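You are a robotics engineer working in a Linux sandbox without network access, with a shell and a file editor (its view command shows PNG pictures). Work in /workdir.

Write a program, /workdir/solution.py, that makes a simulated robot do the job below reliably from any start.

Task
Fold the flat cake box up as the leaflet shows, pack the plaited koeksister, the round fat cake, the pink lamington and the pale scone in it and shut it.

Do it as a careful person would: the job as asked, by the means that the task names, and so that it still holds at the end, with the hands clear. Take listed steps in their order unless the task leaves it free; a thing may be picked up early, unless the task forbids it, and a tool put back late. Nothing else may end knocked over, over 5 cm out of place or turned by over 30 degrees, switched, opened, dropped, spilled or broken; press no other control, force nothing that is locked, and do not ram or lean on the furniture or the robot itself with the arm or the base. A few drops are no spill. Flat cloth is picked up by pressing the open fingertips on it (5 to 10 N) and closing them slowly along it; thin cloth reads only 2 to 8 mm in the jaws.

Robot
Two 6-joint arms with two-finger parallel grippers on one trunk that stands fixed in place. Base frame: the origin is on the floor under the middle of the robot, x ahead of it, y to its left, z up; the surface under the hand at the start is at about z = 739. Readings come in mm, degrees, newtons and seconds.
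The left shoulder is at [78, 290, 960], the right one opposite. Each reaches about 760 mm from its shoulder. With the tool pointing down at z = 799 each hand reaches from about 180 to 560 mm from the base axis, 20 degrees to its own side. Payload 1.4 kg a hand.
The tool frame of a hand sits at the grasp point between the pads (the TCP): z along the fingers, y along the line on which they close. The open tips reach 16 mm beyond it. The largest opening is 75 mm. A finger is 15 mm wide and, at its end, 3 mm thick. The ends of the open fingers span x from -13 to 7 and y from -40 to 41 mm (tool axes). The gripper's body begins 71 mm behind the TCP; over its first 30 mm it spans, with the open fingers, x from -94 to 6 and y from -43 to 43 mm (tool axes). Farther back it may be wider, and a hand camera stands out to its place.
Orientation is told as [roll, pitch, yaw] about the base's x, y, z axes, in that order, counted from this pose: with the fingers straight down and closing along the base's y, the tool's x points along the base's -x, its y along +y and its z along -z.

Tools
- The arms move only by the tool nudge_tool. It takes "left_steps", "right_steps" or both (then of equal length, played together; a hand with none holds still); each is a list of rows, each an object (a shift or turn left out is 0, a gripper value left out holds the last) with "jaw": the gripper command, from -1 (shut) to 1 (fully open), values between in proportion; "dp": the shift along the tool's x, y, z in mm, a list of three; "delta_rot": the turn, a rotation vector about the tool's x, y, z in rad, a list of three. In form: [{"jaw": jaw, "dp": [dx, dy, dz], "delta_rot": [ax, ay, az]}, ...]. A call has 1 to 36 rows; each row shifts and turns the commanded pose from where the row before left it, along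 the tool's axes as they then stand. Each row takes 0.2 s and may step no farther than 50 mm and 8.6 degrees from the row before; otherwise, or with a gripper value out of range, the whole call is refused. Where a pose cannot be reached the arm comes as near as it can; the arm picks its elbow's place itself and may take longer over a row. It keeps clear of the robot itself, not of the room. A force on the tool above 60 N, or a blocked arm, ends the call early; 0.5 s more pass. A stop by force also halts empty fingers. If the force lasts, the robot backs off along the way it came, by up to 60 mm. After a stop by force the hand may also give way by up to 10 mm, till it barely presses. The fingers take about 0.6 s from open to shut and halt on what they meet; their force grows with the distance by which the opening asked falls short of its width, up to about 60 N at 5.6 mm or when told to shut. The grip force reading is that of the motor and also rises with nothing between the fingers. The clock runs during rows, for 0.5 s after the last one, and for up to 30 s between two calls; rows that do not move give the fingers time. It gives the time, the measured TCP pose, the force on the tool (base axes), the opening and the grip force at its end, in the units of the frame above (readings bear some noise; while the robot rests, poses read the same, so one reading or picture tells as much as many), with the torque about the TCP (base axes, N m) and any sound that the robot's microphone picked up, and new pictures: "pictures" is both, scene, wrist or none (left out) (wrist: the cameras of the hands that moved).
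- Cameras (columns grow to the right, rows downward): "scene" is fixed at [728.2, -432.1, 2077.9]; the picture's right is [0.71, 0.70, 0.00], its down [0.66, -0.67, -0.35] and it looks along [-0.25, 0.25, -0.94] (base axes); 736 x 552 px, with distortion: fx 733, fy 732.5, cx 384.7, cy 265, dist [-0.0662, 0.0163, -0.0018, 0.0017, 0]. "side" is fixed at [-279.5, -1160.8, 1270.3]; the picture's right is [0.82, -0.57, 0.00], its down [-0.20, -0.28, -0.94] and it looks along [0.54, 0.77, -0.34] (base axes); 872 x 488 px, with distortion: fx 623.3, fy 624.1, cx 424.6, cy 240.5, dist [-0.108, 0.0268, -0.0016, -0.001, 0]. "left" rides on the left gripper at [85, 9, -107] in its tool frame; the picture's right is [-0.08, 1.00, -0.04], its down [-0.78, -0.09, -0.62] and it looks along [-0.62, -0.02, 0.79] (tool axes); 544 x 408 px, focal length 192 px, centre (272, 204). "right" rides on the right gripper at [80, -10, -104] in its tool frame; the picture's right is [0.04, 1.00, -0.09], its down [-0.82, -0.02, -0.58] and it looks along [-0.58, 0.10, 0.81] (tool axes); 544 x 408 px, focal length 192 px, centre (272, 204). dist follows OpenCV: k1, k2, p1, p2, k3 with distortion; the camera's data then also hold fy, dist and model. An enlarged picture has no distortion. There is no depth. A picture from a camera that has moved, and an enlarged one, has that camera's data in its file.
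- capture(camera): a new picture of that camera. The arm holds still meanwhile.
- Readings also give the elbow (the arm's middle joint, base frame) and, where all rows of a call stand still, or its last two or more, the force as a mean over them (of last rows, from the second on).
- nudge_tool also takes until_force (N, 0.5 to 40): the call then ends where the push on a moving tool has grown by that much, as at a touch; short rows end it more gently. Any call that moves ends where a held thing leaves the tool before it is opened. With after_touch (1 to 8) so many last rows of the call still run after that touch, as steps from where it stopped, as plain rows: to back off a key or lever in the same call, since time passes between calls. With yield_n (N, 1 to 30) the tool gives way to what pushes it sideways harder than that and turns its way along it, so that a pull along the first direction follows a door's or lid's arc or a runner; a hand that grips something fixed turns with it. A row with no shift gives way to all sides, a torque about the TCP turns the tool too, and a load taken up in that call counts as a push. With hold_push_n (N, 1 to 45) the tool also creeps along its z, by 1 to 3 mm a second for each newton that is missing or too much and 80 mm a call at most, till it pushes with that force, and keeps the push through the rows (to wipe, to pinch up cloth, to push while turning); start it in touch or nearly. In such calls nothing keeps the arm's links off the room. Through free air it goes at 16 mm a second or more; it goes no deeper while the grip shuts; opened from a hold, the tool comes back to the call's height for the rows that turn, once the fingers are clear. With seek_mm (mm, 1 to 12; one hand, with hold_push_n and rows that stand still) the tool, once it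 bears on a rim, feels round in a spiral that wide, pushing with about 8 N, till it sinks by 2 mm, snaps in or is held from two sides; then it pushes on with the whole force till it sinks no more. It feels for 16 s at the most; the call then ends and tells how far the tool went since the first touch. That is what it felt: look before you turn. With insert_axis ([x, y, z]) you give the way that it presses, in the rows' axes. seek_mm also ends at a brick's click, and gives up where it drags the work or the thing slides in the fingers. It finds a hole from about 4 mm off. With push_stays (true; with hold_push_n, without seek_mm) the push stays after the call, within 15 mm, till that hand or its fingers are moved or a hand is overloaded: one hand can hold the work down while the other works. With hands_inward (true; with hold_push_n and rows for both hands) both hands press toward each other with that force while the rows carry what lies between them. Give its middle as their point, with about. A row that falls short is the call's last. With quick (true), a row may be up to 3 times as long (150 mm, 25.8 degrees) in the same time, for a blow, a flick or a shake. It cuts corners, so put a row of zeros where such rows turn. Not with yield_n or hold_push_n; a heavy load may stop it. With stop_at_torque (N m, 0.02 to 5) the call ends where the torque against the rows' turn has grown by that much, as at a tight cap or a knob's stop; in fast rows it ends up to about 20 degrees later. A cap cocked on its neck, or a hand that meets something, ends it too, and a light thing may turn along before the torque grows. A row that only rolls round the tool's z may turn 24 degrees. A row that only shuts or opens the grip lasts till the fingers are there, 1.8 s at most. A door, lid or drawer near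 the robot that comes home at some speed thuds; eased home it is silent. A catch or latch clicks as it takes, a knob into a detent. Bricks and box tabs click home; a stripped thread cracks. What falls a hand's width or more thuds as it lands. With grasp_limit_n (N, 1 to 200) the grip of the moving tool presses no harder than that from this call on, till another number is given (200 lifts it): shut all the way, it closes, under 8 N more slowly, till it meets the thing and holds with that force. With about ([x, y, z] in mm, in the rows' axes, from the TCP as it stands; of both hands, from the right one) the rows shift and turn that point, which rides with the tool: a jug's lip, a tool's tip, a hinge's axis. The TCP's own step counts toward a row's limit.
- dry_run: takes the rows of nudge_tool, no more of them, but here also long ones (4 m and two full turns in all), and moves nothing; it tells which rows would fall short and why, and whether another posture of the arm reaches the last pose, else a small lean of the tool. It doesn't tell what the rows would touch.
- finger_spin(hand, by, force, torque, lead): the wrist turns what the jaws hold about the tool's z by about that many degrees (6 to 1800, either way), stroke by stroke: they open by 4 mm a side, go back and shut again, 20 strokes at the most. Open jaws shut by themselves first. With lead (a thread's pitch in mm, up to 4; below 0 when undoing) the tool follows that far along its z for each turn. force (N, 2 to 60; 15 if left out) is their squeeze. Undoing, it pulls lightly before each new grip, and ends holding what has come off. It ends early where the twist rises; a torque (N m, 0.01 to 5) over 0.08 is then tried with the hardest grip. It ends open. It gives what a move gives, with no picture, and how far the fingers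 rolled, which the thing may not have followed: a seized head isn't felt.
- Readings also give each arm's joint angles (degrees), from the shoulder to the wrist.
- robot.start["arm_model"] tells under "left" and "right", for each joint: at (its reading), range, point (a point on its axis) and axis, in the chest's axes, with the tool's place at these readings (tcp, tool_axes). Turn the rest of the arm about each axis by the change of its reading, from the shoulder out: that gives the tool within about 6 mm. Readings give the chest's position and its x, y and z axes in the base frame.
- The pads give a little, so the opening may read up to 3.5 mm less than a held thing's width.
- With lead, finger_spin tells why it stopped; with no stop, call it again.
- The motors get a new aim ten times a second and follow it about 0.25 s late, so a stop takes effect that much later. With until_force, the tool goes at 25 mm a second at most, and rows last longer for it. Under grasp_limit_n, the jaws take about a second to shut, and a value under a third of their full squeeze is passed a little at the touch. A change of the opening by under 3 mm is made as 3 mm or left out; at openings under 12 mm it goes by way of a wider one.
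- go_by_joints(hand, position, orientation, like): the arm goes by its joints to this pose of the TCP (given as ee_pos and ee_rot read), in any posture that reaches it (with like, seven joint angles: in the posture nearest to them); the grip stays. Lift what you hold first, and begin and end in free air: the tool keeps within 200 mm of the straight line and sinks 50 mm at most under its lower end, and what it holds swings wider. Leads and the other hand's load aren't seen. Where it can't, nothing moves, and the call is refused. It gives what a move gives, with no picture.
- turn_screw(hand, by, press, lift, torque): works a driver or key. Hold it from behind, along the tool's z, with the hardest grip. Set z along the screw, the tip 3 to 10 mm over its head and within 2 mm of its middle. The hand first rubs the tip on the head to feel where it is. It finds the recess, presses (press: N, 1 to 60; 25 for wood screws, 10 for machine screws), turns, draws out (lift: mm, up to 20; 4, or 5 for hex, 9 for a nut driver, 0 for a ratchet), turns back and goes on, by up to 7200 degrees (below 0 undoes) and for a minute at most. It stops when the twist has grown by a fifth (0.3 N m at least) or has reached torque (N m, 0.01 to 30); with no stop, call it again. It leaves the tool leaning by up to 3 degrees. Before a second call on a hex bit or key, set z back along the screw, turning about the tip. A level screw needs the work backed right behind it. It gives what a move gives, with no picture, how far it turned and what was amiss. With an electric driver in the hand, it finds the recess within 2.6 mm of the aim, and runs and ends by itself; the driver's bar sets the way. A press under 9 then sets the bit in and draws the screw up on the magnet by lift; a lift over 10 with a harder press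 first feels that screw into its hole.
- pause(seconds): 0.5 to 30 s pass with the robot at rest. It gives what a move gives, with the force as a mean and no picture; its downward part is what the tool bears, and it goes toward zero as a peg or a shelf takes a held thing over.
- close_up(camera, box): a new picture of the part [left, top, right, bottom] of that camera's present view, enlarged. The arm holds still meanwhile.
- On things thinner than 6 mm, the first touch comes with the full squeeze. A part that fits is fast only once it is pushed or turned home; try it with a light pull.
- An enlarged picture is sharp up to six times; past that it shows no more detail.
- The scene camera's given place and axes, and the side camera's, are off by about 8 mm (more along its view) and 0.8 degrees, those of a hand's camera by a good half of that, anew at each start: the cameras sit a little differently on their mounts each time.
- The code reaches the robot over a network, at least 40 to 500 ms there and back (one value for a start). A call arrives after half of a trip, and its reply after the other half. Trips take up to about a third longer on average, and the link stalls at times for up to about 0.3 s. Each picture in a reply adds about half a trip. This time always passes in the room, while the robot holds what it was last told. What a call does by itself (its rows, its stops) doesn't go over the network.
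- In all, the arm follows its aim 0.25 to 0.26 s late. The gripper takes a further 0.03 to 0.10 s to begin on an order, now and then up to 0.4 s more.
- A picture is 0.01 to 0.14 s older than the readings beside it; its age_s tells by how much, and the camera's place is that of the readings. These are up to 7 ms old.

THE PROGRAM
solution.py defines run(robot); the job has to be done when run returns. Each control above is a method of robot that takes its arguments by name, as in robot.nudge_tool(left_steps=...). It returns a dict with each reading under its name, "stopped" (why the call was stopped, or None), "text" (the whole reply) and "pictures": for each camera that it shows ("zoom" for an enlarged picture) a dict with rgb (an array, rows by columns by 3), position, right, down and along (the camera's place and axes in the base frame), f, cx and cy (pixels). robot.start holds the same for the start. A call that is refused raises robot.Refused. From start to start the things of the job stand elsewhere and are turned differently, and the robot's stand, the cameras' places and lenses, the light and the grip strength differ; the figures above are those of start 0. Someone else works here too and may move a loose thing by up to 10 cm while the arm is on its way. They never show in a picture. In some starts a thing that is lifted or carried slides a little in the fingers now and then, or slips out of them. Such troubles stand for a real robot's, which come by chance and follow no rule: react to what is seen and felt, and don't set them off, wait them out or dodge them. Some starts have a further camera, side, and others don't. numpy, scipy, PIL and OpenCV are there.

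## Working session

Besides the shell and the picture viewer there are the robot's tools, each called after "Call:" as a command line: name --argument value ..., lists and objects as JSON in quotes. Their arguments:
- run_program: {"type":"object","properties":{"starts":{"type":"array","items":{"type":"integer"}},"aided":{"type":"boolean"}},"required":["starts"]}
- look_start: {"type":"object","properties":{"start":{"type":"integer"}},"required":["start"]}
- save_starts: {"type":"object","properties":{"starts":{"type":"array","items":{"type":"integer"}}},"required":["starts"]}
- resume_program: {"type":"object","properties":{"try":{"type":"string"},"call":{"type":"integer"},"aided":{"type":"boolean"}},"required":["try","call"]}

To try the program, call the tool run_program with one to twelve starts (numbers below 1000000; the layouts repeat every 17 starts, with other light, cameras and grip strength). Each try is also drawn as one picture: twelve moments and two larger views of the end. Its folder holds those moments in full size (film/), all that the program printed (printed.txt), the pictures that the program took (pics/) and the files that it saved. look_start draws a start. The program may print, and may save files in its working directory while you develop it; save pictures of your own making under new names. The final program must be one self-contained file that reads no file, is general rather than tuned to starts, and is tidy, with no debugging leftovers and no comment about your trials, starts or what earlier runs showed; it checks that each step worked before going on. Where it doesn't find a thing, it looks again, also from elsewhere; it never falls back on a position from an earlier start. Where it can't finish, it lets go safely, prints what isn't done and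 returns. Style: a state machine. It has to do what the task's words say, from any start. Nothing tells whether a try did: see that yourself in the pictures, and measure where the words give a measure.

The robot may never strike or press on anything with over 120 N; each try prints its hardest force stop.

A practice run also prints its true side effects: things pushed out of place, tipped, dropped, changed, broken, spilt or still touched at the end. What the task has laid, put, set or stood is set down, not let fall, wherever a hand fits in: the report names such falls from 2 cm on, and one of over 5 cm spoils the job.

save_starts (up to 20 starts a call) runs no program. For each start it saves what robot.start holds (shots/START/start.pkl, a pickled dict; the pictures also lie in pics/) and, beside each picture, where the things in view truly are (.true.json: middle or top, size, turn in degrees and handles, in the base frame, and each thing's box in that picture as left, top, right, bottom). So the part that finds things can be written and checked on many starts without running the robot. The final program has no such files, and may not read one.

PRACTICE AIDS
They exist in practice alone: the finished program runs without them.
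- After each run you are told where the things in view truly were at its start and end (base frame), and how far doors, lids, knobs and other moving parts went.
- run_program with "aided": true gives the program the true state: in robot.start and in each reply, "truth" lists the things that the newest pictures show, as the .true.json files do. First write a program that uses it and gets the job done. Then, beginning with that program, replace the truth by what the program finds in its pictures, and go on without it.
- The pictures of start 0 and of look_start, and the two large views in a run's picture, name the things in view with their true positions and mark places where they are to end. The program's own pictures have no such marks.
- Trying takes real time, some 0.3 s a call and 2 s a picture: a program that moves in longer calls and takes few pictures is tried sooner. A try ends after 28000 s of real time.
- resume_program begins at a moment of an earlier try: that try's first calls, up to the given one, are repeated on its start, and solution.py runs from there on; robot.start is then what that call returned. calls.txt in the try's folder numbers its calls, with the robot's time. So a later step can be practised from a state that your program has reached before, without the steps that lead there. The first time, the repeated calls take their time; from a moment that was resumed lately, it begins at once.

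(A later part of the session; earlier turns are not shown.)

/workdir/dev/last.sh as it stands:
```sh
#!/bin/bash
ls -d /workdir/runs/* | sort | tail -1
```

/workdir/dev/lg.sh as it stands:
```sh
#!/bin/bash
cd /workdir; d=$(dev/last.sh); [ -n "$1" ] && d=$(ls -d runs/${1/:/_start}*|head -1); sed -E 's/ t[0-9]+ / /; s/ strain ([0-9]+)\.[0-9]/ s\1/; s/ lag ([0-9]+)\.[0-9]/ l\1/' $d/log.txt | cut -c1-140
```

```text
truly, parts that move: flat cake box right back ear turns from 90 (shut) to 0 (open) degrees: 0 at the start, -77.5 to 157.7 on the way, 89.6 at the end; flat cake box right side turns from 90 (shut) to 0 (open) degrees: 0 at the start, 0 to 160.6 on the way, 89.2 at the end; flat cake box back wall turns from 90 (shut) to 0 (open) degrees: -0 at the start, -0.8 to 90.5 on the way, 87.6 at the end; flat cake box right lid wing turns from 90 (shut) to 0 (open) degrees: 0 at the start, 0 to 165.9 on the way, 97.8 at the end; flat cake box lid turns from 90 (shut) to 0 (open) degrees: 0 at the start, -0.5 to 92.2 on the way, 92.2 at the end; flat cake box right front ear turns from 90 (shut) to 0 (open) degrees: -0 at the start, -77.5 to 157.7 on the way, 89.6 at the end; flat cake box front wall turns from 90 (shut) to 0 (open) degrees: -0 at the start, -1.3 to 91.6 on the way, 89.5 at the end; flat cake box left back ear turns from 90 (shut) to 0 (open) degrees: 0 at the start, -78.8 to 150.2 on the way, 89.6 at the end
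Trouble in packing the cakes: the round cake isn't in the fingers
The box is folded, packed and shut.

start 4: the program ran to its end; ended at 1493 s after 632 calls; force stops 1, the hardest at 60 N; side effects: none; picture: runs/070_start4/film.png
truly, at the start (base frame, mm): flat cake box middle [428.0, -132.0, 735.0], turned -179.0 degrees; plaited koeksister middle [394.0, 350.0, 748.0], turned -134.0 degrees; flat cake box inside top [428.0, -134.0, 737.0], turned -179.0 degrees; round fat cake middle [446.0, 316.0, 752.0], turned 173.0 degrees; pink lamington middle [529.0, 281.0, 751.0], turned 37.0 degrees; pale scone middle [607.0, 281.0, 752.0], turned 91.0 degrees; flat cake box right front ear middle [314.0, -28.0, 735.0], turned to -0.0 degrees (shut 90.0, open 0.0); flat cake box right side middle [316.0, -135.0, 735.0], turned to 0.0 degrees (shut 90.0, open 0.0); flat cake box front wall middle [425.0, -25.0, 735.0], turned to -0.0 degrees (shut 90.0, open 0.0); flat cake box wall top middle [425.0, 4.0, 735.0], turned to -0.0 degrees (shut 90.0, open 0.0); flat cake box inner wall middle [424.0, 32.0, 735.0], turned to -0.0 degrees (shut 90.0, open 0.0); flat cake box right back ear middle [319.0, -242.0, 735.0], turned to 0.0 degrees (shut 90.0, open 0.0); flat cake box back wall middle [431.0, -239.0, 735.0], turned to -0.0 degrees (shut 90.0, open 0.0); flat cake box left front ear middle [537.0, -22.0, 735.0], turned to -0.0 degrees (shut 90.0, open 0.0); flat cake box left side middle [540.0, -129.0, 735.0], turned to 0.0 degrees (shut 90.0, open 0.0); enamel cake tray middle [509.0, 306.0, 740.0], turned -106.0 degrees
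truly, at the end (base frame, mm): flat cake box middle [404.0, -129.0, 735.0], turned 178.0 degrees; plaited koeksister middle [379.0, -103.0, 747.0], turned 178.0 degrees; flat cake box inside top [404.0, -131.0, 737.0], turned 178.0 degrees; round fat cake middle [368.0, -163.0, 751.0], turned 137.0 degrees; pink lamington middle [451.0, -104.0, 750.0], turned -4.0 degrees; pale scone middle [437.0, -163.0, 751.0], turned 64.0 degrees; flat cake box right lid wing middle [325.0, -131.0, 767.0], turned to 97.9 degrees (shut 90.0, open 0.0); flat cake box right back ear middle [344.0, -206.0, 761.0], turned to 89.4 degrees (shut 90.0, open 0.0); flat cake box right side middle [318.0, -127.0, 761.0], turned to 89.2 degrees (shut 90.0, open 0.0); flat cake box lid middle [404.0, -136.0, 787.0], turned to 92.2 degrees (shut 90.0, open 0.0); flat cake box back wall middle [402.0, -212.0, 761.0], turned to 87.5 degrees (shut 90.0, open 0.0); flat cake box right front ear middle [349.0, -49.0, 761.0], turned to 89.6 degrees (shut 90.0, open 0.0); flat cake box wall top middle [407.0, -51.0, 787.0], turned to 79.9 degrees (shut 90.0, open 0.0); flat cake box lid flap middle [406.0, -59.0, 766.0], turned to 87.5 degrees (shut 90.0, open 0.0); flat cake box left back ear middle [460.0, -209.0, 761.0], turned to 89.5 degrees (shut 90.0, open 0.0); flat cake box inner wall middle [407.0, -54.0, 762.0], turned to 99.2 degrees (shut 90.0, open 0.0)
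truly, parts that move: flat cake box right front ear turns from 90 (shut) to 0 (open) degrees: -0 at the start, -77.2 to 157.3 on the way, 89.6 at the end; flat cake box right side turns from 90 (shut) to 0 (open) degrees: 0 at the start, 0 to 160.5 on the way, 89.2 at the end; flat cake box front wall turns from 90 (shut) to 0 (open) degrees: -0 at the start, -3.3 to 90.6 on the way, 89.5 at the end; flat cake box wall top turns from 90 (shut) to 0 (open) degrees: -0 at the start, -0.8 to 84.9 on the way, 79.9 at the end; flat cake box inner wall turns from 90 (shut) to 0 (open) degrees: -0 at the start, -0 to 133.7 on the way, 99.2 at the end; flat cake box right back ear turns from 90 (shut) to 0 (open) degrees: 0 at the start, -77.2 to 157.4 on the way, 89.4 at the end; flat cake box back wall turns from 90 (shut) to 0 (open) degrees: -0 at the start, -0.6 to 90.5 on the way, 87.5 at the end; flat cake box left front ear turns from 90 (shut) to 0 (open) degrees: -0 at the start, -75.1 to 152.5 on the way, 89.6 at the end
Trouble in standing the sides up: stopped in row 25 (right hand): the force on the tool passed its limit at 60 N (the readings are from after the stop); the commanded pose is now the measured one
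The box is folded, packed and shut.

start 5: the program ran to its end; ended at 1626 s after 630 calls; force stops 0; side effects: none; picture: runs/070_start5/film.png
truly, at the start (base frame, mm): flat cake box middle [360.0, -262.0, 742.0], turned 174.0 degrees; plaited koeksister middle [382.0, 193.0, 755.0], turned -163.0 degrees; flat cake box inside top [360.0, -264.0, 744.0], turned 174.0 degrees; round fat cake middle [399.0, 135.0, 759.0], turned 60.0 degrees; pink lamington middle [387.0, 46.0, 758.0], turned 20.0 degrees; pale scone middle [406.0, -16.0, 758.0], turned 128.0 degrees; flat cake box front wall middle [372.0, -155.0, 742.0], turned to -0.0 degrees (shut 90.0, open 0.0); flat cake box wall top middle [376.0, -127.0, 742.0], turned to -0.0 degrees (shut 90.0, open 0.0); flat cake box right front ear middle [261.0, -142.0, 742.0], turned to -0.0 degrees (shut 90.0, open 0.0); flat cake box right side middle [249.0, -249.0, 742.0], turned to 0.0 degrees (shut 90.0, open 0.0); flat cake box inner wall middle [379.0, -98.0, 742.0], turned to -0.0 degrees (shut 90.0, open 0.0); flat cake box left front ear middle [484.0, -168.0, 742.0], turned to -0.0 degrees (shut 90.0, open 0.0); flat cake box left side middle [472.0, -274.0, 742.0], turned to 0.0 degrees (shut 90.0, open 0.0); flat cake box back wall middle [348.0, -368.0, 742.0], turned to -0.0 degrees (shut 90.0, open 0.0); flat cake box right back ear middle [237.0, -355.0, 742.0], turned to 0.0 degrees (shut 90.0, open 0.0); flat cake box left back ear middle [460.0, -380.0, 742.0], turned to 0.0 degrees (shut 90.0, open 0.0)
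truly, at the end (base frame, mm): flat cake box middle [392.0, -175.0, 742.0], turned 178.0 degrees; plaited koeksister middle [366.0, -149.0, 754.0], turned 176.0 degrees; flat cake box inside top [392.0, -177.0, 744.0], turned 178.0 degrees; round fat cake middle [354.0, -208.0, 758.0], turned 50.0 degrees; pink lamington middle [439.0, -152.0, 757.0], turned -2.0 degrees; pale scone middle [428.0, -211.0, 757.0], turned 155.0 degrees; flat cake box right back ear middle [331.0, -252.0, 768.0], turned to 89.4 degrees (shut 90.0, open 0.0); flat cake box back wall middle [389.0, -258.0, 768.0], turned to 87.6 degrees (shut 90.0, open 0.0); flat cake box right lid wing middle [310.0, -177.0, 773.0], turned to 91.7 degrees (shut 90.0, open 0.0); flat cake box lid middle [392.0, -182.0, 792.0], turned to 93.3 degrees (shut 90.0, open 0.0); flat cake box right side middle [305.0, -172.0, 768.0], turned to 89.6 degrees (shut 90.0, open 0.0); flat cake box left back ear middle [447.0, -255.0, 768.0], turned to 89.4 degrees (shut 90.0, open 0.0); enamel cake tray middle [408.0, 83.0, 747.0], turned -174.0 degrees; flat cake box wall top middle [394.0, -97.0, 793.0], turned to 91.1 degrees (shut 90.0, open 0.0); flat cake box left lid wing middle [473.0, -182.0, 773.0], turned to 91.0 degrees (shut 90.0, open 0.0); flat cake box lid flap middle [394.0, -105.0, 770.0], turned to 86.4 degrees (shut 90.0, open 0.0)
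truly, parts that move: flat cake box front wall turns from 90 (shut) to 0 (open) degrees: -0 at the start, -4.4 to 92.4 on the way, 89.4 at the end; flat cake box wall top turns from 90 (shut) to 0 (open) degrees: -0 at the start, -0.6 to 92.6 on the way, 91.1 at the end; flat cake box right front ear turns from 90 (shut) to 0 (open) degrees: -0 at the start, -75.1 to 157.5 on the way, 89.6 at the end; flat cake box right side turns from 90 (shut) to 0 (open) degrees: 0 at the start, 0 to 160.1 on the way, 89.6 at the end; flat cake box inner wall turns from 90 (shut) to 0 (open) degrees: -0 at the start, -0 to 146.3 on the way, 88.1 at the end; flat cake box left front ear turns from 90 (shut) to 0 (open) degrees: -0 at the start, -76 to 156.4 on the way, 89.6 at the end; flat cake box left side turns from 90 (shut) to 0 (open) degrees: 0 at the start, 0 to 162 on the way, 89.6 at the end; flat cake box back wall turns from 90 (shut) to 0 (open) degrees: -0 at the start, -0.3 to 90.5 on the way, 87.6 at the end
The box is folded, packed and shut.

start 6: the program ran to its end; ended at 1581 s after 783 calls; force stops 0; side effects: none; picture: runs/070_start6/film.png
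truly, at the start (base frame, mm): flat cake box middle [411.0, -185.0, 751.0], turned 176.0 degrees; plaited koeksister middle [770.0, 264.0, 763.0], turned -70.0 degrees; flat cake box inside top [411.0, -186.0, 752.0], turned 176.0 degrees; round fat cake middle [636.0, 118.0, 767.0], turned -33.0 degrees; pink lamington middle [656.0, 190.0, 766.0], turned -139.0 degrees; pale scone middle [703.0, 241.0, 766.0], turned 69.0 degrees; flat cake box right side middle [299.0, -176.0, 751.0], turned to -0.0 degrees (shut 90.0, open 0.0); flat cake box right front ear middle [307.0, -69.0, 751.0], turned to -0.0 degrees (shut 90.0, open 0.0); flat cake box inner wall middle [423.0, -20.0, 751.0], turned to -0.0 degrees (shut 90.0, open 0.0); flat cake box front wall middle [419.0, -78.0, 751.0], turned to -0.0 degrees (shut 90.0, open 0.0); flat cake box right back ear middle [291.0, -283.0, 751.0], turned to 0.0 degrees (shut 90.0, open 0.0); flat cake box wall top middle [421.0, -49.0, 751.0], turned to -0.0 degrees (shut 90.0, open 0.0); flat cake box back wall middle [403.0, -291.0, 751.0], turned to -0.0 degrees (shut 90.0, open 0.0); flat cake box left side middle [523.0, -193.0, 751.0], turned to 0.0 degrees (shut 90.0, open 0.0); flat cake box left front ear middle [531.0, -86.0, 751.0], turned to -0.0 degrees (shut 90.0, open 0.0); flat cake box right lid wing middle [294.0, -389.0, 751.0], turned to 0.0 degrees (shut 90.0, open 0.0)
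truly, at the end (base frame, mm): flat cake box middle [404.0, -146.0, 751.0], turned 176.0 degrees; plaited koeksister middle [770.0, 264.0, 763.0], turned -70.0 degrees; flat cake box inside top [403.0, -148.0, 753.0], turned 176.0 degrees; round fat cake middle [636.0, 118.0, 767.0], turned -33.0 degrees; pink lamington middle [656.0, 190.0, 766.0], turned -139.0 degrees; pale scone middle [703.0, 241.0, 766.0], turned 69.0 degrees; flat cake box right back ear middle [341.0, -220.0, 777.0], turned to 91.2 degrees (shut 90.0, open 0.0); flat cake box right side middle [317.0, -140.0, 777.0], turned to 89.9 degrees (shut 90.0, open 0.0); flat cake box right lid wing middle [288.0, -352.0, 751.0], turned to 0.0 degrees (shut 90.0, open 0.0); flat cake box wall top middle [411.0, -31.0, 794.0], turned to 8.0 degrees (shut 90.0, open 0.0); flat cake box inner wall middle [410.0, -48.0, 814.0], turned to 77.7 degrees (shut 90.0, open 0.0); flat cake box back wall middle [397.0, -253.0, 751.0], turned to -0.0 degrees (shut 90.0, open 0.0); flat cake box right front ear middle [351.0, -66.0, 777.0], turned to 92.4 degrees (shut 90.0, open 0.0); flat cake box lid middle [390.0, -355.0, 751.0], turned to 0.0 degrees (shut 90.0, open 0.0); flat cake box left back ear middle [464.0, -229.0, 783.0], turned to 88.1 degrees (shut 90.0, open 0.0); flat cake box front wall middle [410.0, -49.0, 771.0], turned to 51.6 degrees (shut 90.0, open 0.0)
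truly, parts that move: flat cake box right side turns from 90 (shut) to 0 (open) degrees: -0 at the start, -0 to 162.7 on the way, 89.9 at the end; flat cake box right front ear turns from 90 (shut) to 0 (open) degrees: -0 at the start, -78.7 to 156.9 on the way, 92.4 at the end; flat cake box inner wall turns from 90 (shut) to 0 (open) degrees: -0 at the start, -0 to 140 on the way, 77.7 at the end; flat cake box front wall turns from 90 (shut) to 0 (open) degrees: -0 at the start, -4.6 to 91.5 on the way, 51.6 at the end; flat cake box right back ear turns from 90 (shut) to 0 (open) degrees: 0 at the start, -78.8 to 157.8 on the way, 91.2 at the end; flat cake box wall top turns from 90 (shut) to 0 (open) degrees: -0 at the start, -0.4 to 17.3 on the way, 8 at the end; flat cake box back wall turns from 90 (shut) to 0 (open) degrees: -0 at the start, -0.8 to 1.2 on the way, -0 at the end; flat cake box left side turns from 90 (shut) to 0 (open) degrees: 0 at the start, 0 to 159.9 on the way, 75.4 at the end
Trouble in locking the front wall: something holds the left hand back
Trouble in locking the front wall: something holds the left hand back
Trouble in locking the front wall: something holds the left hand back
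Trouble in locking the front wall: something holds the left hand back
Trouble in locking the front wall: something holds the left hand back
Trouble in locking the front wall: something holds the left hand back
Trouble in locking the front wall: something holds the left hand back
Trouble in locking the front wall: something holds the left hand back
Trouble in locking the front wall: something holds the left hand back
Trouble in locking the front wall: something holds the left hand back
Trouble in locking the front wall: something holds the left hand back
Trouble in locking the front wall: something holds the left hand back
Trouble in locking the front wall: something holds the left hand back
Trouble in locking the front wall: something holds the left hand back
Not done: locking the front wall; folding the lid's wings; folding the flap and raising the back wall; packing the cakes; putting the tray back; shutting the lid; seating the lid

start 7: the program ran to its end; ended at 1682 s after 753 calls; force stops 0; side effects: cake koeksister broken; cake scone broken; picture: runs/070_start7/film.png
truly, at the start (base frame, mm): flat cake box middle [411.0, -175.0, 743.0], turned -171.0 degrees; plaited koeksister middle [565.0, 146.0, 755.0], turned 133.0 degrees; flat cake box inside top [411.0, -177.0, 744.0], turned -171.0 degrees; round fat cake middle [622.0, 191.0, 759.0], turned 60.0 degrees; pink lamington middle [650.0, 273.0, 759.0], turned 62.0 degrees; pale scone middle [704.0, 330.0, 759.0], turned 31.0 degrees; flat cake box right front ear middle [283.0, -87.0, 743.0], turned to -0.0 degrees (shut 90.0, open 0.0); flat cake box front wall middle [394.0, -70.0, 743.0], turned to -0.0 degrees (shut 90.0, open 0.0); flat cake box wall top middle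 [389.0, -41.0, 743.0], turned to -0.0 degrees (shut 90.0, open 0.0); flat cake box inner wall middle [385.0, -13.0, 743.0], turned to 0.0 degrees (shut 90.0, open 0.0); flat cake box right side middle [300.0, -193.0, 743.0], turned to 0.0 degrees (shut 90.0, open 0.0); flat cake box left front ear middle [504.0, -51.0, 743.0], turned to -0.0 degrees (shut 90.0, open 0.0); flat cake box left side middle [522.0, -157.0, 743.0], turned to 0.0 degrees (shut 90.0, open 0.0); flat cake box right back ear middle [318.0, -299.0, 743.0], turned to 0.0 degrees (shut 90.0, open 0.0); flat cake box back wall middle [428.0, -281.0, 743.0], turned to -0.0 degrees (shut 90.0, open 0.0); flat cake box left back ear middle [539.0, -263.0, 743.0], turned to 0.0 degrees (shut 90.0, open 0.0)
truly, at the end (base frame, mm): flat cake box middle [401.0, -120.0, 743.0], turned 178.0 degrees; plaited koeksister middle [380.0, -95.0, 754.0], turned 178.0 degrees; flat cake box inside top [401.0, -122.0, 744.0], turned 178.0 degrees; round fat cake middle [437.0, -159.0, 758.0], turned 40.0 degrees; pink lamington middle [456.0, -96.0, 758.0], turned 89.0 degrees; pale scone middle [363.0, -157.0, 758.0], turned -86.0 degrees; flat cake box right back ear middle [341.0, -197.0, 769.0], turned to 89.8 degrees (shut 90.0, open 0.0); flat cake box right lid wing middle [323.0, -120.0, 773.0], turned to 99.9 degrees (shut 90.0, open 0.0); flat cake box right side middle [314.0, -118.0, 769.0], turned to 89.3 degrees (shut 90.0, open 0.0); flat cake box lid middle [401.0, -125.0, 793.0], turned to 90.7 degrees (shut 90.0, open 0.0); flat cake box back wall middle [399.0, -202.0, 769.0], turned to 90.3 degrees (shut 90.0, open 0.0); flat cake box right front ear middle [346.0, -40.0, 769.0], turned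 to 89.6 degrees (shut 90.0, open 0.0); flat cake box wall top middle [404.0, -42.0, 795.0], turned to 80.7 degrees (shut 90.0, open 0.0); flat cake box left back ear middle [457.0, -200.0, 769.0], turned to 89.8 degrees (shut 90.0, open 0.0); flat cake box lid flap middle [403.0, -49.0, 770.0], turned to 89.6 degrees (shut 90.0, open 0.0); flat cake box inner wall middle [404.0, -45.0, 770.0], turned to 98.4 degrees (shut 90.0, open 0.0)
truly, parts that move: flat cake box right front ear turns from 90 (shut) to 0 (open) degrees: -0 at the start, -74 to 157.3 on the way, 89.6 at the end; flat cake box front wall turns from 90 (shut) to 0 (open) degrees: -0 at the start, -0.9 to 90.6 on the way, 89.5 at the end; flat cake box wall top turns from 90 (shut) to 0 (open) degrees: -0 at the start, -0.5 to 82.2 on the way, 80.7 at the end; flat cake box inner wall turns from 90 (shut) to 0 (open) degrees: 0 at the start, 0 to 133 on the way, 98.4 at the end; flat cake box right side turns from 90 (shut) to 0 (open) degrees: 0 at the start, 0 to 159.7 on the way, 89.3 at the end; flat cake box left front ear turns from 90 (shut) to 0 (open) degrees: -0 at the start, -71.2 to 157.7 on the way, 89.6 at the end; flat cake box left side turns from 90 (shut) to 0 (open) degrees: 0 at the start, 0 to 159.2 on the way, 89.3 at the end; flat cake box right back ear turns from 90 (shut) to 0 (open) degrees: 0 at the start, -74 to 157.4 on the way, 89.8 at the end
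Trouble in packing the cakes: the round cake isn't in the fingers
Trouble in packing the cakes: the left arm can't reach [656. 344. 816.]
Trouble in packing the cakes: the round cake isn't where it was
The box is folded, packed and shut.

start 8: the program ran to its end; ended at 1614 s after 686 calls; force stops 0; side effects: none; picture: runs/070_start8/film.png
truly, at the start (base frame, mm): flat cake box middle [509.0, -290.0, 742.0], turned 154.0 degrees; plaited koeksister middle [695.0, 43.0, 755.0], turned 102.0 degrees; flat cake box inside top [509.0, -291.0, 743.0], turned 154.0 degrees; round fat cake middle [651.0, 116.0, 758.0], turned -47.0 degrees; pink lamington middle [573.0, 137.0, 758.0], turned 78.0 degrees; pale scone middle [527.0, 196.0, 757.0], turned 67.0 degrees; flat cake box right side middle [409.0, -241.0, 742.0], turned to 0.0 degrees (shut 90.0, open 0.0); flat cake box right front ear middle [456.0, -144.0, 742.0], turned to -0.0 degrees (shut 90.0, open 0.0); flat cake box right back ear middle [362.0, -337.0, 742.0], turned to 0.0 degrees (shut 90.0, open 0.0); flat cake box front wall middle [556.0, -193.0, 742.0], turned to -0.0 degrees (shut 90.0, open 0.0); flat cake box wall top middle [569.0, -167.0, 742.0], turned to -0.0 degrees (shut 90.0, open 0.0); flat cake box inner wall middle [582.0, -142.0, 742.0], turned to -0.0 degrees (shut 90.0, open 0.0); flat cake box back wall middle [462.0, -386.0, 742.0], turned to -0.0 degrees (shut 90.0, open 0.0); flat cake box right lid wing middle [325.0, -436.0, 742.0], turned to 0.0 degrees (shut 90.0, open 0.0); flat cake box lid middle [418.0, -478.0, 742.0], turned to 0.0 degrees (shut 90.0, open 0.0)
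truly, at the end (base frame, mm): flat cake box middle [423.0, -146.0, 742.0], turned 180.0 degrees; plaited koeksister middle [398.0, -120.0, 754.0], turned -180.0 degrees; flat cake box inside top [423.0, -147.0, 743.0], turned 180.0 degrees; round fat cake middle [461.0, -181.0, 757.0], turned -80.0 degrees; pink lamington middle [476.0, -119.0, 757.0], turned 90.0 degrees; pale scone middle [387.0, -180.0, 756.0], turned 24.0 degrees; flat cake box right lid wing middle [344.0, -150.0, 771.0], turned to 97.6 degrees (shut 90.0, open 0.0); flat cake box right side middle [337.0, -145.0, 767.0], turned to 89.9 degrees (shut 90.0, open 0.0); flat cake box right back ear middle [365.0, -224.0, 767.0], turned to 89.5 degrees (shut 90.0, open 0.0); flat cake box lid middle [423.0, -153.0, 791.0], turned to 93.8 degrees (shut 90.0, open 0.0); flat cake box back wall middle [423.0, -228.0, 767.0], turned to 87.6 degrees (shut 90.0, open 0.0); flat cake box right front ear middle [366.0, -67.0, 767.0], turned to 89.6 degrees (shut 90.0, open 0.0); flat cake box wall top middle [424.0, -67.0, 793.0], turned to 78.5 degrees (shut 90.0, open 0.0); flat cake box lid flap middle [423.0, -76.0, 768.0], turned to 86.0 degrees (shut 90.0, open 0.0); flat cake box inner wall middle [424.0, -71.0, 769.0], turned to 100.5 degrees (shut 90.0, open 0.0); flat cake box left back ear middle [481.0, -224.0, 767.0], turned to 89.5 degrees (shut 90.0, open 0.0)
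truly, parts that move: flat cake box right side turns from 90 (shut) to 0 (open) degrees: 0 at the start, 0 to 162.5 on the way, 89.9 at the end; flat cake box right front ear turns from 90 (shut) to 0 (open) degrees: -0 at the start, -78.3 to 157.9 on the way, 89.6 at the end; flat cake box right back ear turns from 90 (shut) to 0 (open) degrees: 0 at the start, -78.6 to 157.4 on the way, 89.5 at the end; flat cake box front wall turns from 90 (shut) to 0 (open) degrees: -0 at the start, -2.6 to 91.6 on the way, 89.6 at the end; flat cake box wall top turns from 90 (shut) to 0 (open) degrees: -0 at the start, -0.4 to 82.6 on the way, 78.5 at the end; flat cake box inner wall turns from 90 (shut) to 0 (open) degrees: -0 at the start, -0 to 136.1 on the way, 100.5 at the end; flat cake box back wall turns from 90 (shut) to 0 (open) degrees: -0 at the start, -0.5 to 90.5 on the way, 87.6 at the end; flat cake box right lid wing turns from 90 (shut) to 0 (open) degrees: 0 at the start, 0 to 165.9 on the way, 97.6 at the end
The box is folded, packed and shut.

start 9: the program ran to its end; ended at 1474 s after 662 calls; force stops 0; side effects: none; picture: runs/070_start9/film.png
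truly, at the start (base frame, mm): flat cake box middle [323.0, -163.0, 738.0], turned 175.0 degrees; plaited koeksister middle [558.0, 93.0, 752.0], turned 124.0 degrees; flat cake box inside top [323.0, -165.0, 740.0], turned 175.0 degrees; round fat cake middle [331.0, 75.0, 754.0], turned -180.0 degrees; pink lamington middle [393.0, 84.0, 755.0], turned 104.0 degrees; pale scone middle [469.0, 88.0, 754.0], turned 149.0 degrees; flat cake box left side middle [434.0, -174.0, 738.0], turned to 0.0 degrees (shut 90.0, open 0.0); flat cake box front wall middle [333.0, -56.0, 738.0], turned to -0.0 degrees (shut 90.0, open 0.0); flat cake box back wall middle [313.0, -270.0, 738.0], turned to -0.0 degrees (shut 90.0, open 0.0); flat cake box left front ear middle [444.0, -67.0, 738.0], turned to -0.0 degrees (shut 90.0, open 0.0); flat cake box left back ear middle [424.0, -280.0, 738.0], turned to 0.0 degrees (shut 90.0, open 0.0); flat cake box wall top middle [336.0, -28.0, 738.0], turned to -0.0 degrees (shut 90.0, open 0.0); flat cake box right side middle [211.0, -153.0, 738.0], turned to 0.0 degrees (shut 90.0, open 0.0); flat cake box inner wall middle [338.0, 1.0, 738.0], turned to -0.0 degrees (shut 90.0, open 0.0); flat cake box right front ear middle [221.0, -46.0, 738.0], turned to -0.0 degrees (shut 90.0, open 0.0); flat cake box right back ear middle [201.0, -259.0, 738.0], turned to 0.0 degrees (shut 90.0, open 0.0)
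truly, at the end (base frame, mm): flat cake box middle [423.0, -119.0, 738.0], turned -179.0 degrees; plaited koeksister middle [399.0, -94.0, 751.0], turned -178.0 degrees; flat cake box inside top [423.0, -121.0, 740.0], turned -179.0 degrees; round fat cake middle [461.0, -159.0, 753.0], turned 133.0 degrees; pink lamington middle [469.0, -92.0, 753.0], turned -179.0 degrees; pale scone middle [387.0, -153.0, 753.0], turned 143.0 degrees; flat cake box right lid wing middle [340.0, -125.0, 769.0], turned to 89.3 degrees (shut 90.0, open 0.0); flat cake box right back ear middle [366.0, -199.0, 764.0], turned to 89.9 degrees (shut 90.0, open 0.0); flat cake box right side middle [336.0, -121.0, 764.0], turned to 90.4 degrees (shut 90.0, open 0.0); flat cake box lid middle [423.0, -126.0, 788.0], turned to 93.1 degrees (shut 90.0, open 0.0); flat cake box back wall middle [424.0, -202.0, 764.0], turned to 87.6 degrees (shut 90.0, open 0.0); flat cake box right front ear middle [364.0, -42.0, 764.0], turned to 89.6 degrees (shut 90.0, open 0.0); flat cake box wall top middle [421.0, -41.0, 790.0], turned to 84.6 degrees (shut 90.0, open 0.0); flat cake box lid flap middle [421.0, -49.0, 766.0], turned to 86.6 degrees (shut 90.0, open 0.0); flat cake box left back ear middle [482.0, -197.0, 764.0], turned to 89.4 degrees (shut 90.0, open 0.0); flat cake box inner wall middle [421.0, -45.0, 765.0], turned to 94.6 degrees (shut 90.0, open 0.0)
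truly, parts that move: flat cake box left side turns from 90 (shut) to 0 (open) degrees: 0 at the start, 0 to 161.3 on the way, 89.4 at the end; flat cake box front wall turns from 90 (shut) to 0 (open) degrees: -0 at the start, -2.9 to 90.6 on the way, 89.5 at the end; flat cake box back wall turns from 90 (shut) to 0 (open) degrees: -0 at the start, -1.1 to 90.5 on the way, 87.6 at the end; flat cake box left front ear turns from 90 (shut) to 0 (open) degrees: -0 at the start, -78.9 to 154.2 on the way, 89.6 at the end; flat cake box left back ear turns from 90 (shut) to 0 (open) degrees: 0 at the start, -78.9 to 150.5 on the way, 89.4 at the end; flat cake box wall top turns from 90 (shut) to 0 (open) degrees: -0 at the start, -0.7 to 85.7 on the way, 84.6 at the end; flat cake box right side turns from 90 (shut) to 0 (open) degrees: 0 at the start, 0 to 160.9 on the way, 90.4 at the end; flat cake box inner wall turns from 90 (shut) to 0 (open) degrees: -0 at the start, -0 to 133.7 on the way, 94.6 at the end
Trouble in folding the lid's wings: the right hand can't get at the near wing
The box is folded, packed and shut.

start 10: the program ran to its end; ended at 1641 s after 833 calls; force stops 0; side effects: none; picture: runs/070_start10/film.png
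truly, at the start (base frame, mm): flat cake box middle [457.0, -255.0, 748.0], turned 174.0 degrees; plaited koeksister middle [677.0, 206.0, 761.0], turned 43.0 degrees; flat cake box inside top [457.0, -256.0, 750.0], turned 174.0 degrees; round fat cake middle [601.0, 217.0, 765.0], turned -177.0 degrees; pink lamington middle [523.0, 229.0, 765.0], turned -86.0 degrees; pale scone middle [431.0, 240.0, 764.0], turned -129.0 degrees; flat cake box right front ear middle [356.0, -137.0, 748.0], turned to -0.0 degrees (shut 90.0, open 0.0); flat cake box right side middle [345.0, -244.0, 748.0], turned to 0.0 degrees (shut 90.0, open 0.0); flat cake box front wall middle [468.0, -148.0, 748.0], turned to -0.0 degrees (shut 90.0, open 0.0); flat cake box wall top middle [471.0, -119.0, 748.0], turned to -0.0 degrees (shut 90.0, open 0.0); flat cake box inner wall middle [473.0, -91.0, 748.0], turned to -0.0 degrees (shut 90.0, open 0.0); flat cake box right back ear middle [335.0, -350.0, 748.0], turned to 0.0 degrees (shut 90.0, open 0.0); flat cake box back wall middle [446.0, -361.0, 748.0], turned to -0.0 degrees (shut 90.0, open 0.0); flat cake box left front ear middle [579.0, -159.0, 748.0], turned to -0.0 degrees (shut 90.0, open 0.0); enamel cake tray middle [556.0, 208.0, 753.0], turned 79.0 degrees; flat cake box left side middle [569.0, -266.0, 748.0], turned to 0.0 degrees (shut 90.0, open 0.0)
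truly, at the end (base frame, mm): flat cake box middle [415.0, -132.0, 748.0], turned 178.0 degrees; plaited koeksister middle [677.0, 206.0, 761.0], turned 43.0 degrees; flat cake box inside top [415.0, -134.0, 750.0], turned 178.0 degrees; round fat cake middle [601.0, 217.0, 765.0], turned -177.0 degrees; pink lamington middle [523.0, 229.0, 765.0], turned -86.0 degrees; pale scone middle [431.0, 240.0, 764.0], turned -129.0 degrees; flat cake box right back ear middle [353.0, -207.0, 775.0], turned to 91.7 degrees (shut 90.0, open 0.0); flat cake box right side middle [327.0, -129.0, 774.0], turned to 87.2 degrees (shut 90.0, open 0.0); flat cake box right lid wing middle [305.0, -341.0, 748.0], turned to 0.0 degrees (shut 90.0, open 0.0); flat cake box back wall middle [411.0, -239.0, 748.0], turned to -0.1 degrees (shut 90.0, open 0.0); flat cake box right front ear middle [360.0, -53.0, 775.0], turned to 92.4 degrees (shut 90.0, open 0.0); flat cake box lid middle [407.0, -341.0, 748.0], turned to 0.0 degrees (shut 90.0, open 0.0); flat cake box left back ear middle [476.0, -214.0, 779.0], turned to 88.3 degrees (shut 90.0, open 0.0); flat cake box inner wall middle [419.0, -31.0, 814.0], turned to 75.1 degrees (shut 90.0, open 0.0); flat cake box wall top middle [420.0, -17.0, 791.0], turned to 1.2 degrees (shut 90.0, open 0.0); flat cake box front wall middle [419.0, -35.0, 769.0], turned to 51.7 degrees (shut 90.0, open 0.0)
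truly, parts that move: flat cake box right front ear turns from 90 (shut) to 0 (open) degrees: -0 at the start, -76.6 to 157 on the way, 92.4 at the end; flat cake box right side turns from 90 (shut) to 0 (open) degrees: 0 at the start, 0 to 160.4 on the way, 87.2 at the end; flat cake box front wall turns from 90 (shut) to 0 (open) degrees: -0 at the start, -2.6 to 90.7 on the way, 51.7 at the end; flat cake box wall top turns from 90 (shut) to 0 (open) degrees: -0 at the start, -1.2 to 10.6 on the way, 1.2 at the end; flat cake box inner wall turns from 90 (shut) to 0 (open) degrees: -0 at the start, -0 to 128.4 on the way, 75.1 at the end; flat cake box right back ear turns from 90 (shut) to 0 (open) degrees: 0 at the start, -76.5 to 157.5 on the way, 91.7 at the end; flat cake box back wall turns from 90 (shut) to 0 (open) degrees: -0 at the start, -0.7 to 0.7 on the way, -0.1 at the end; flat cake box left front ear turns from 90 (shut) to 0 (open) degrees: -0 at the start, -73.4 to 149.9 on the way, 88.3 at the end
Trouble in locking the front wall: something holds the left hand back
Trouble in locking the front wall: something holds the left hand back
Trouble in locking the front wall: something holds the left hand back
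Trouble in locking the front wall: something holds the left hand back
Trouble in locking the front wall: something holds the left hand back
Trouble in locking the front wall: something holds the left hand back
Trouble in locking the front wall: something holds the left hand back
Trouble in locking the front wall: something holds the left hand back
Trouble in locking the front wall: something holds the left hand back
Trouble in locking the front wall: something holds the left hand back
Trouble in locking the front wall: something holds the left hand back
Trouble in locking the front wall: something holds the left hand back
Trouble in locking the front wall: something holds the left hand back
Trouble in locking the front wall: something holds the left hand back
Trouble in locking the front wall: something holds the left hand back
Trouble in locking the front wall: something holds the left hand back
Trouble in locking the front wall: something holds the left hand back
Trouble in locking the front wall: something holds the left hand back
Not done: locking the front wall; folding the lid's wings; folding the flap and raising the back wall; packing the cakes; putting the tray back; shutting the lid; seating the lid

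start 11: the program ran to its end; ended at 1579 s after 688 calls; force stops 0; side effects: none; picture: runs/070_start11/film.png
truly, at the start (base frame, mm): flat cake box middle [319.0, -180.0, 744.0], turned 174.0 degrees; plaited koeksister middle [436.0, 146.0, 757.0], turned -55.0 degrees; flat cake box inside top [319.0, -182.0, 745.0], turned 174.0 degrees; round fat cake middle [459.0, 204.0, 760.0], turned 74.0 degrees; pink lamington middle [543.0, 244.0, 759.0], turned -170.0 degrees; pale scone middle [608.0, 321.0, 760.0], turned -160.0 degrees; flat cake box front wall middle [330.0, -74.0, 744.0], turned to -0.0 degrees (shut 90.0, open 0.0); flat cake box wall top middle [333.0, -45.0, 744.0], turned to -0.0 degrees (shut 90.0, open 0.0); flat cake box inner wall middle [336.0, -17.0, 744.0], turned to -0.0 degrees (shut 90.0, open 0.0); flat cake box right front ear middle [219.0, -62.0, 744.0], turned to -0.0 degrees (shut 90.0, open 0.0); flat cake box left front ear middle [441.0, -85.0, 744.0], turned to -0.0 degrees (shut 90.0, open 0.0); flat cake box right side middle [208.0, -169.0, 744.0], turned to -0.0 degrees (shut 90.0, open 0.0); flat cake box left side middle [431.0, -192.0, 744.0], turned to -0.0 degrees (shut 90.0, open 0.0); flat cake box back wall middle [308.0, -287.0, 744.0], turned to -0.0 degrees (shut 90.0, open 0.0); flat cake box right back ear middle [197.0, -275.0, 744.0], turned to 0.0 degrees (shut 90.0, open 0.0); flat cake box left back ear middle [420.0, -298.0, 744.0], turned to 0.0 degrees (shut 90.0, open 0.0)
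truly, at the end (base frame, mm): flat cake box middle [435.0, -128.0, 744.0], turned -179.0 degrees; plaited koeksister middle [410.0, -104.0, 756.0], turned 2.0 degrees; flat cake box inside top [435.0, -130.0, 745.0], turned -179.0 degrees; round fat cake middle [472.0, -165.0, 759.0], turned -3.0 degrees; pink lamington middle [483.0, -101.0, 758.0], turned -180.0 degrees; pale scone middle [400.0, -161.0, 759.0], turned 162.0 degrees; flat cake box right lid wing middle [356.0, -132.0, 775.0], turned to 97.7 degrees (shut 90.0, open 0.0); flat cake box right back ear middle [379.0, -208.0, 769.0], turned to 89.5 degrees (shut 90.0, open 0.0); flat cake box right side middle [349.0, -130.0, 769.0], turned to 89.2 degrees (shut 90.0, open 0.0); flat cake box lid middle [436.0, -134.0, 795.0], turned to 90.8 degrees (shut 90.0, open 0.0); flat cake box back wall middle [437.0, -210.0, 769.0], turned to 89.1 degrees (shut 90.0, open 0.0); flat cake box right front ear middle [376.0, -51.0, 770.0], turned to 89.6 degrees (shut 90.0, open 0.0); flat cake box wall top middle [434.0, -50.0, 795.0], turned to 79.3 degrees (shut 90.0, open 0.0); flat cake box lid flap middle [434.0, -58.0, 774.0], turned to 89.2 degrees (shut 90.0, open 0.0); flat cake box left back ear middle [495.0, -206.0, 769.0], turned to 89.5 degrees (shut 90.0, open 0.0); flat cake box inner wall middle [434.0, -54.0, 771.0], turned to 99.8 degrees (shut 90.0, open 0.0)
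truly, parts that move: flat cake box front wall turns from 90 (shut) to 0 (open) degrees: -0 at the start, -1.2 to 91.6 on the way, 89.5 at the end; flat cake box wall top turns from 90 (shut) to 0 (open) degrees: -0 at the start, -0.5 to 82 on the way, 79.3 at the end; flat cake box inner wall turns from 90 (shut) to 0 (open) degrees: -0 at the start, -0 to 132.8 on the way, 99.8 at the end; flat cake box right front ear turns from 90 (shut) to 0 (open) degrees: -0 at the start, -76.9 to 157.4 on the way, 89.6 at the end; flat cake box left front ear turns from 90 (shut) to 0 (open) degrees: -0 at the start, -78.9 to 154.7 on the way, 89.6 at the end; flat cake box right side turns from 90 (shut) to 0 (open) degrees: -0 at the start, -0 to 160.6 on the way, 89.2 at the end; flat cake box left side turns from 90 (shut) to 0 (open) degrees: -0 at the start, -0 to 161.8 on the way, 89.2 at the end; flat cake box back wall turns from 90 (shut) to 0 (open) degrees: -0 at the start, -1.2 to 90.5 on the way, 89.1 at the end
Trouble in folding the lid's wings: the right hand can't get at the near wing
The box is folded, packed and shut.

start 13: the program ran to its end; ended at 1579 s after 683 calls; force stops 1, the hardest at 60 N; side effects: none; picture: runs/070_start13/film.png
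truly, at the start (base frame, mm): flat cake box middle [406.0, -145.0, 741.0], turned -158.0 degrees; plaited koeksister middle [541.0, 172.0, 754.0], turned -100.0 degrees; flat cake box inside top [406.0, -147.0, 742.0], turned -158.0 degrees; round fat cake middle [458.0, 209.0, 756.0], turned -178.0 degrees; pink lamington middle [349.0, 282.0, 756.0], turned -51.0 degrees; pale scone middle [408.0, 250.0, 758.0], turned 60.0 degrees; flat cake box right front ear middle [262.0, -88.0, 741.0], turned to -0.0 degrees (shut 90.0, open 0.0); enamel cake tray middle [439.0, 239.0, 745.0], turned 60.0 degrees; flat cake box wall top middle [355.0, -19.0, 741.0], turned to -0.0 degrees (shut 90.0, open 0.0); flat cake box front wall middle [366.0, -46.0, 741.0], turned to -0.0 degrees (shut 90.0, open 0.0); flat cake box inner wall middle [344.0, 7.0, 741.0], turned to -0.0 degrees (shut 90.0, open 0.0); flat cake box right side middle [302.0, -188.0, 741.0], turned to 0.0 degrees (shut 90.0, open 0.0); flat cake box left front ear middle [469.0, -4.0, 741.0], turned to -0.0 degrees (shut 90.0, open 0.0); flat cake box right back ear middle [342.0, -286.0, 741.0], turned to 0.0 degrees (shut 90.0, open 0.0); flat cake box left side middle [510.0, -103.0, 741.0], turned to 0.0 degrees (shut 90.0, open 0.0); flat cake box back wall middle [446.0, -245.0, 741.0], turned to -0.0 degrees (shut 90.0, open 0.0)
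truly, at the end (base frame, mm): flat cake box middle [416.0, -122.0, 741.0], turned -178.0 degrees; plaited koeksister middle [389.0, -97.0, 753.0], turned 3.0 degrees; flat cake box inside top [416.0, -123.0, 742.0], turned -178.0 degrees; round fat cake middle [382.0, -156.0, 756.0], turned 161.0 degrees; pink lamington middle [463.0, -85.0, 755.0], turned 1.0 degrees; pale scone middle [455.0, -156.0, 757.0], turned 60.0 degrees; flat cake box right lid wing middle [334.0, -129.0, 769.0], turned to 88.9 degrees (shut 90.0, open 0.0); flat cake box right back ear middle [361.0, -199.0, 766.0], turned to 95.4 degrees (shut 90.0, open 0.0); flat cake box right side middle [330.0, -125.0, 767.0], turned to 89.8 degrees (shut 90.0, open 0.0); flat cake box lid middle [417.0, -128.0, 789.0], turned to 94.1 degrees (shut 90.0, open 0.0); flat cake box back wall middle [419.0, -204.0, 767.0], turned to 88.4 degrees (shut 90.0, open 0.0); flat cake box right front ear middle [356.0, -45.0, 766.0], turned to 89.6 degrees (shut 90.0, open 0.0); flat cake box wall top middle [413.0, -43.0, 792.0], turned to 92.3 degrees (shut 90.0, open 0.0); flat cake box left back ear middle [477.0, -195.0, 766.0], turned to 95.3 degrees (shut 90.0, open 0.0); flat cake box lid flap middle [414.0, -51.0, 764.0], turned to 85.8 degrees (shut 90.0, open 0.0); flat cake box inner wall middle [413.0, -47.0, 766.0], turned to 86.9 degrees (shut 90.0, open 0.0)
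truly, parts that move: flat cake box right front ear turns from 90 (shut) to 0 (open) degrees: -0 at the start, -74.5 to 157.7 on the way, 89.6 at the end; flat cake box wall top turns from 90 (shut) to 0 (open) degrees: -0 at the start, -0.3 to 94.1 on the way, 92.3 at the end; flat cake box front wall turns from 90 (shut) to 0 (open) degrees: -0 at the start, -1.5 to 91.5 on the way, 89.4 at the end; flat cake box inner wall turns from 90 (shut) to 0 (open) degrees: -0 at the start, -0 to 133.8 on the way, 86.9 at the end; flat cake box right side turns from 90 (shut) to 0 (open) degrees: 0 at the start, 0 to 159.8 on the way, 89.8 at the end; flat cake box left front ear turns from 90 (shut) to 0 (open) degrees: -0 at the start, -77.9 to 156.3 on the way, 89.6 at the end; flat cake box right back ear turns from 90 (shut) to 0 (open) degrees: 0 at the start, -74.5 to 157.6 on the way, 95.4 at the end; flat cake box left side turns from 90 (shut) to 0 (open) degrees: 0 at the start, 0 to 162.5 on the way, 89.8 at the end
Trouble in standing the sides up: stopped in row 2 (right hand): the force on the tool passed its limit at 60 N (the readings are from after the stop); the commanded pose is now the measured one
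Trouble in folding the lid's wings: the right hand can't get at the near wing
The box is folded, packed and shut.
```

```bash
cd /workdir
dev/lg.sh 070:6 | awk '/== fold_ears /{f=1} f' | head -90 | cut -c1-200
```

```text
== fold_ears 248 cpu 76.8
stance top 3.0 [  0.  132.5   0. ] [-9.2  0.  -3.9]
#249 r[2 160 26] F[-5 -3 1] w75
#250 r[0 165 4] F[-2 -3 22] w75
#251 r[1 159 4] F[0 -1 22] w64 g13 |425,-243 y-5 nFE92 nBE93
#252 r[-3 155 24] F[0 3 21] w55 g9 |427,-253 y-5 T12 I34 nS92 nFE98
#253 r[-1 158 24] F[1 3 20] w50 g5 |425,-261 y-5 T9 nFE96
#254 (r w48 g10) T6 I37 nFE93
#255 r[4 178 44] F[-3 -4 0] w75 |423,-260 y-5 T0 I16
#256 r[-202 8 186] F[0 -4 -2] w75
see q0.53 5s
== fold_front1 259 cpu 82.1
stance top 2.8 [  0.  132.5   0. ] [-9.2  0.  -3.9]
#260 r[2 160 40] F[-5 -6 2] w75
#261 r[1 164 4] F[0 -1 22] w74
#262 r[1 156 4] F[-2 0 23] w63 g10 |425,-256 y-5
#263 r[-2 157 21] F[1 1 27] w47 g3 |422,-279 y-7 T7 I52 nFE92 fBE89
#264 (r w47 g3)
#265 r[3 175 55] F[-3 -2 -1] w75 |418,-278 y-6 T0 I26
#266 r[-199 24 187] F[2 0 0] w75
see q0.53 5s
== fold_front2 269 cpu 87.5
stance top 1.4 [  0.  132.5   0. ] [-9.2  0.  -3.9]
#270 r[1 157 48] F[-2 -1 0] w75
#271 r[2 161 4] F[0 -1 23] w74 |417,-278 y-6
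#272 r[4 153 4] F[-2 -1 24] w62 g15 |419,-273 y-5
#273 r[-2 149 17] F[-3 3 27] w47 |415,-295 y-9 T8 I65 fFE91 nBE92
#274 t677
#275 r[3 169 65] F[-3 -2 -2] w75 |409,-295 y-8 T1 I34
#276 r[-194 34 187] F[2 -1 0] w75
see q0.53 3s
== fold_front3 279 cpu 90.5
place [ 437.1 -262.   744.3] 0.0
stance near side 14.0 [-86.5   0.    0. ] [-9.4  0.  -3.4]
#280 r[-89 5 85] F[1 2 3] w44
#281 r[-90 5 41] F[1 0 2] w44
#282 r[-85 7 39] F[1 -1 2] w2 g53 |404,-295 y-8 nS90
#283 r[-85 6 40] F[-2 0 0] w2 g53 |434,-248 y-1
#284 r[-85 6 86] F[-2 1 -3] w44
#285 r[-210 -131 187] F[2 2 2] w75
see q0.53 3s
== fold_front4 288 cpu 93.9
stance inner 14.0 [  0.  139.3   0. ] [-9.4  0.  -3.4]
#289 r[2 163 52] F[-2 -3 0] w60
#290 r[2 161 16] F[-1 -1 0] w46
#291 r[6 154 32] F[2 2 4] w2 g53 |434,-265 y-1 T6 I59
#292 r[3 124 29] F[2 0 16] w2 g53 |441,-239 y-1 T0 I130
#293 t721
#294 r[5 144 35] F[-2 -1 1] w2 g53 |438,-244 y-1 I82
#295 r[-21 146 73] F[-1 0 -2] w40 I75
#296 r[-215 6 187] F[2 4 3] w75
see q0.53 3s
== fold_front5 299 cpu 97.0
stance front 10.5 [ 0.  81.5  0. ] [-9.2  0.  -3.9]
#300 r[3 122 71] F[-7 -4 1] w75
#301 r[0 143 4] F[0 1 22] w75 |441,-272 y-2 I60
#302 r[2 133 4] F[-2 0 22] w56 g3 |443,-266 y-1 I64
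#303 r[3 123 4] F[0 3 19] w37 g8 |443,-264 y-1 T4 I86
#304 r[2 123 5] F[0 4 19] w37 g13 |444,-269 y-1 T6 I88
#305 r[-2 120 7] F[-2 -2 28] w18 g14 |443,-302 y-3 T14 I139 nS92 nFE95
#306 r[0 119 11] F[-1 -3 25] w15 g14 |443,-297 y-4 T16
#307 (r w15 g14) I140
#308 r[0 148 42] F[0 -1 -4] w75 |437,-294 y-3 T8 I82
#309 r[-199 -23 187] F[2 3 4] w75
see q0.53 5s
see q0.53 3s
== fold_front6 315 cpu 106.0
stance front 0.5 [ 0.  81.5  0. ] [-10.   0.   0.]
#316 r[-3 123 69] F[-7 -3 0] w75
#317 r[-5 112 1] F[-2 0 21] w74
#318 r[-6 106 2] F[-5 -1 23] w66 g18 |438,-291 y-3 I91
#319 r[-4 110 22] F[2 1 25] w54 g19 |439,-308 y-3 F35 T17 I99 fS86 nFE92
#320 r[-4 109 24] F[-4 4 24] w54 g19 F38
#321 (r w54 g19)
#322 r[-5 122 39] F[-2 -1 -3] w73 |438,-306 y-3 F14 T7 I83 fS85
#323 r[-201 -11 187] F[1 1 1] w73
see q0.54 6s
== fold_front7 326 cpu 112.5
stance front 8.3 [ 0.  81.5  0. ] [-9.2  0.  -3.9]
#327 r[3 123 71] F[2 1 0] w73
#328 r[3 113 4] F[-2 -2 23] w73
#329 r[3 107 4] F[-2 0 23] w65 g13 |439,-303 y-3
#330 r[2 102 26] F[-2 1 25] w56 g6 |440,-316 y-3 F58 T11 I84
#331 (r w55 g9) |440,-317 y-3 F56
#332 r[0 117 54] F[-5 -2 -1] w74 |440,-314 y-3 F29 T8 I83
#333 r[-203 -4 187] F[2 3 1] w74
see q0.54 5s
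== fold_front8 336 cpu 118.2
stance front 11.2 [-0.  81.5  0. ] [-9.2  0.  -3.9]
#337 r[2 117 71] F[-5 -2 0] w74
```

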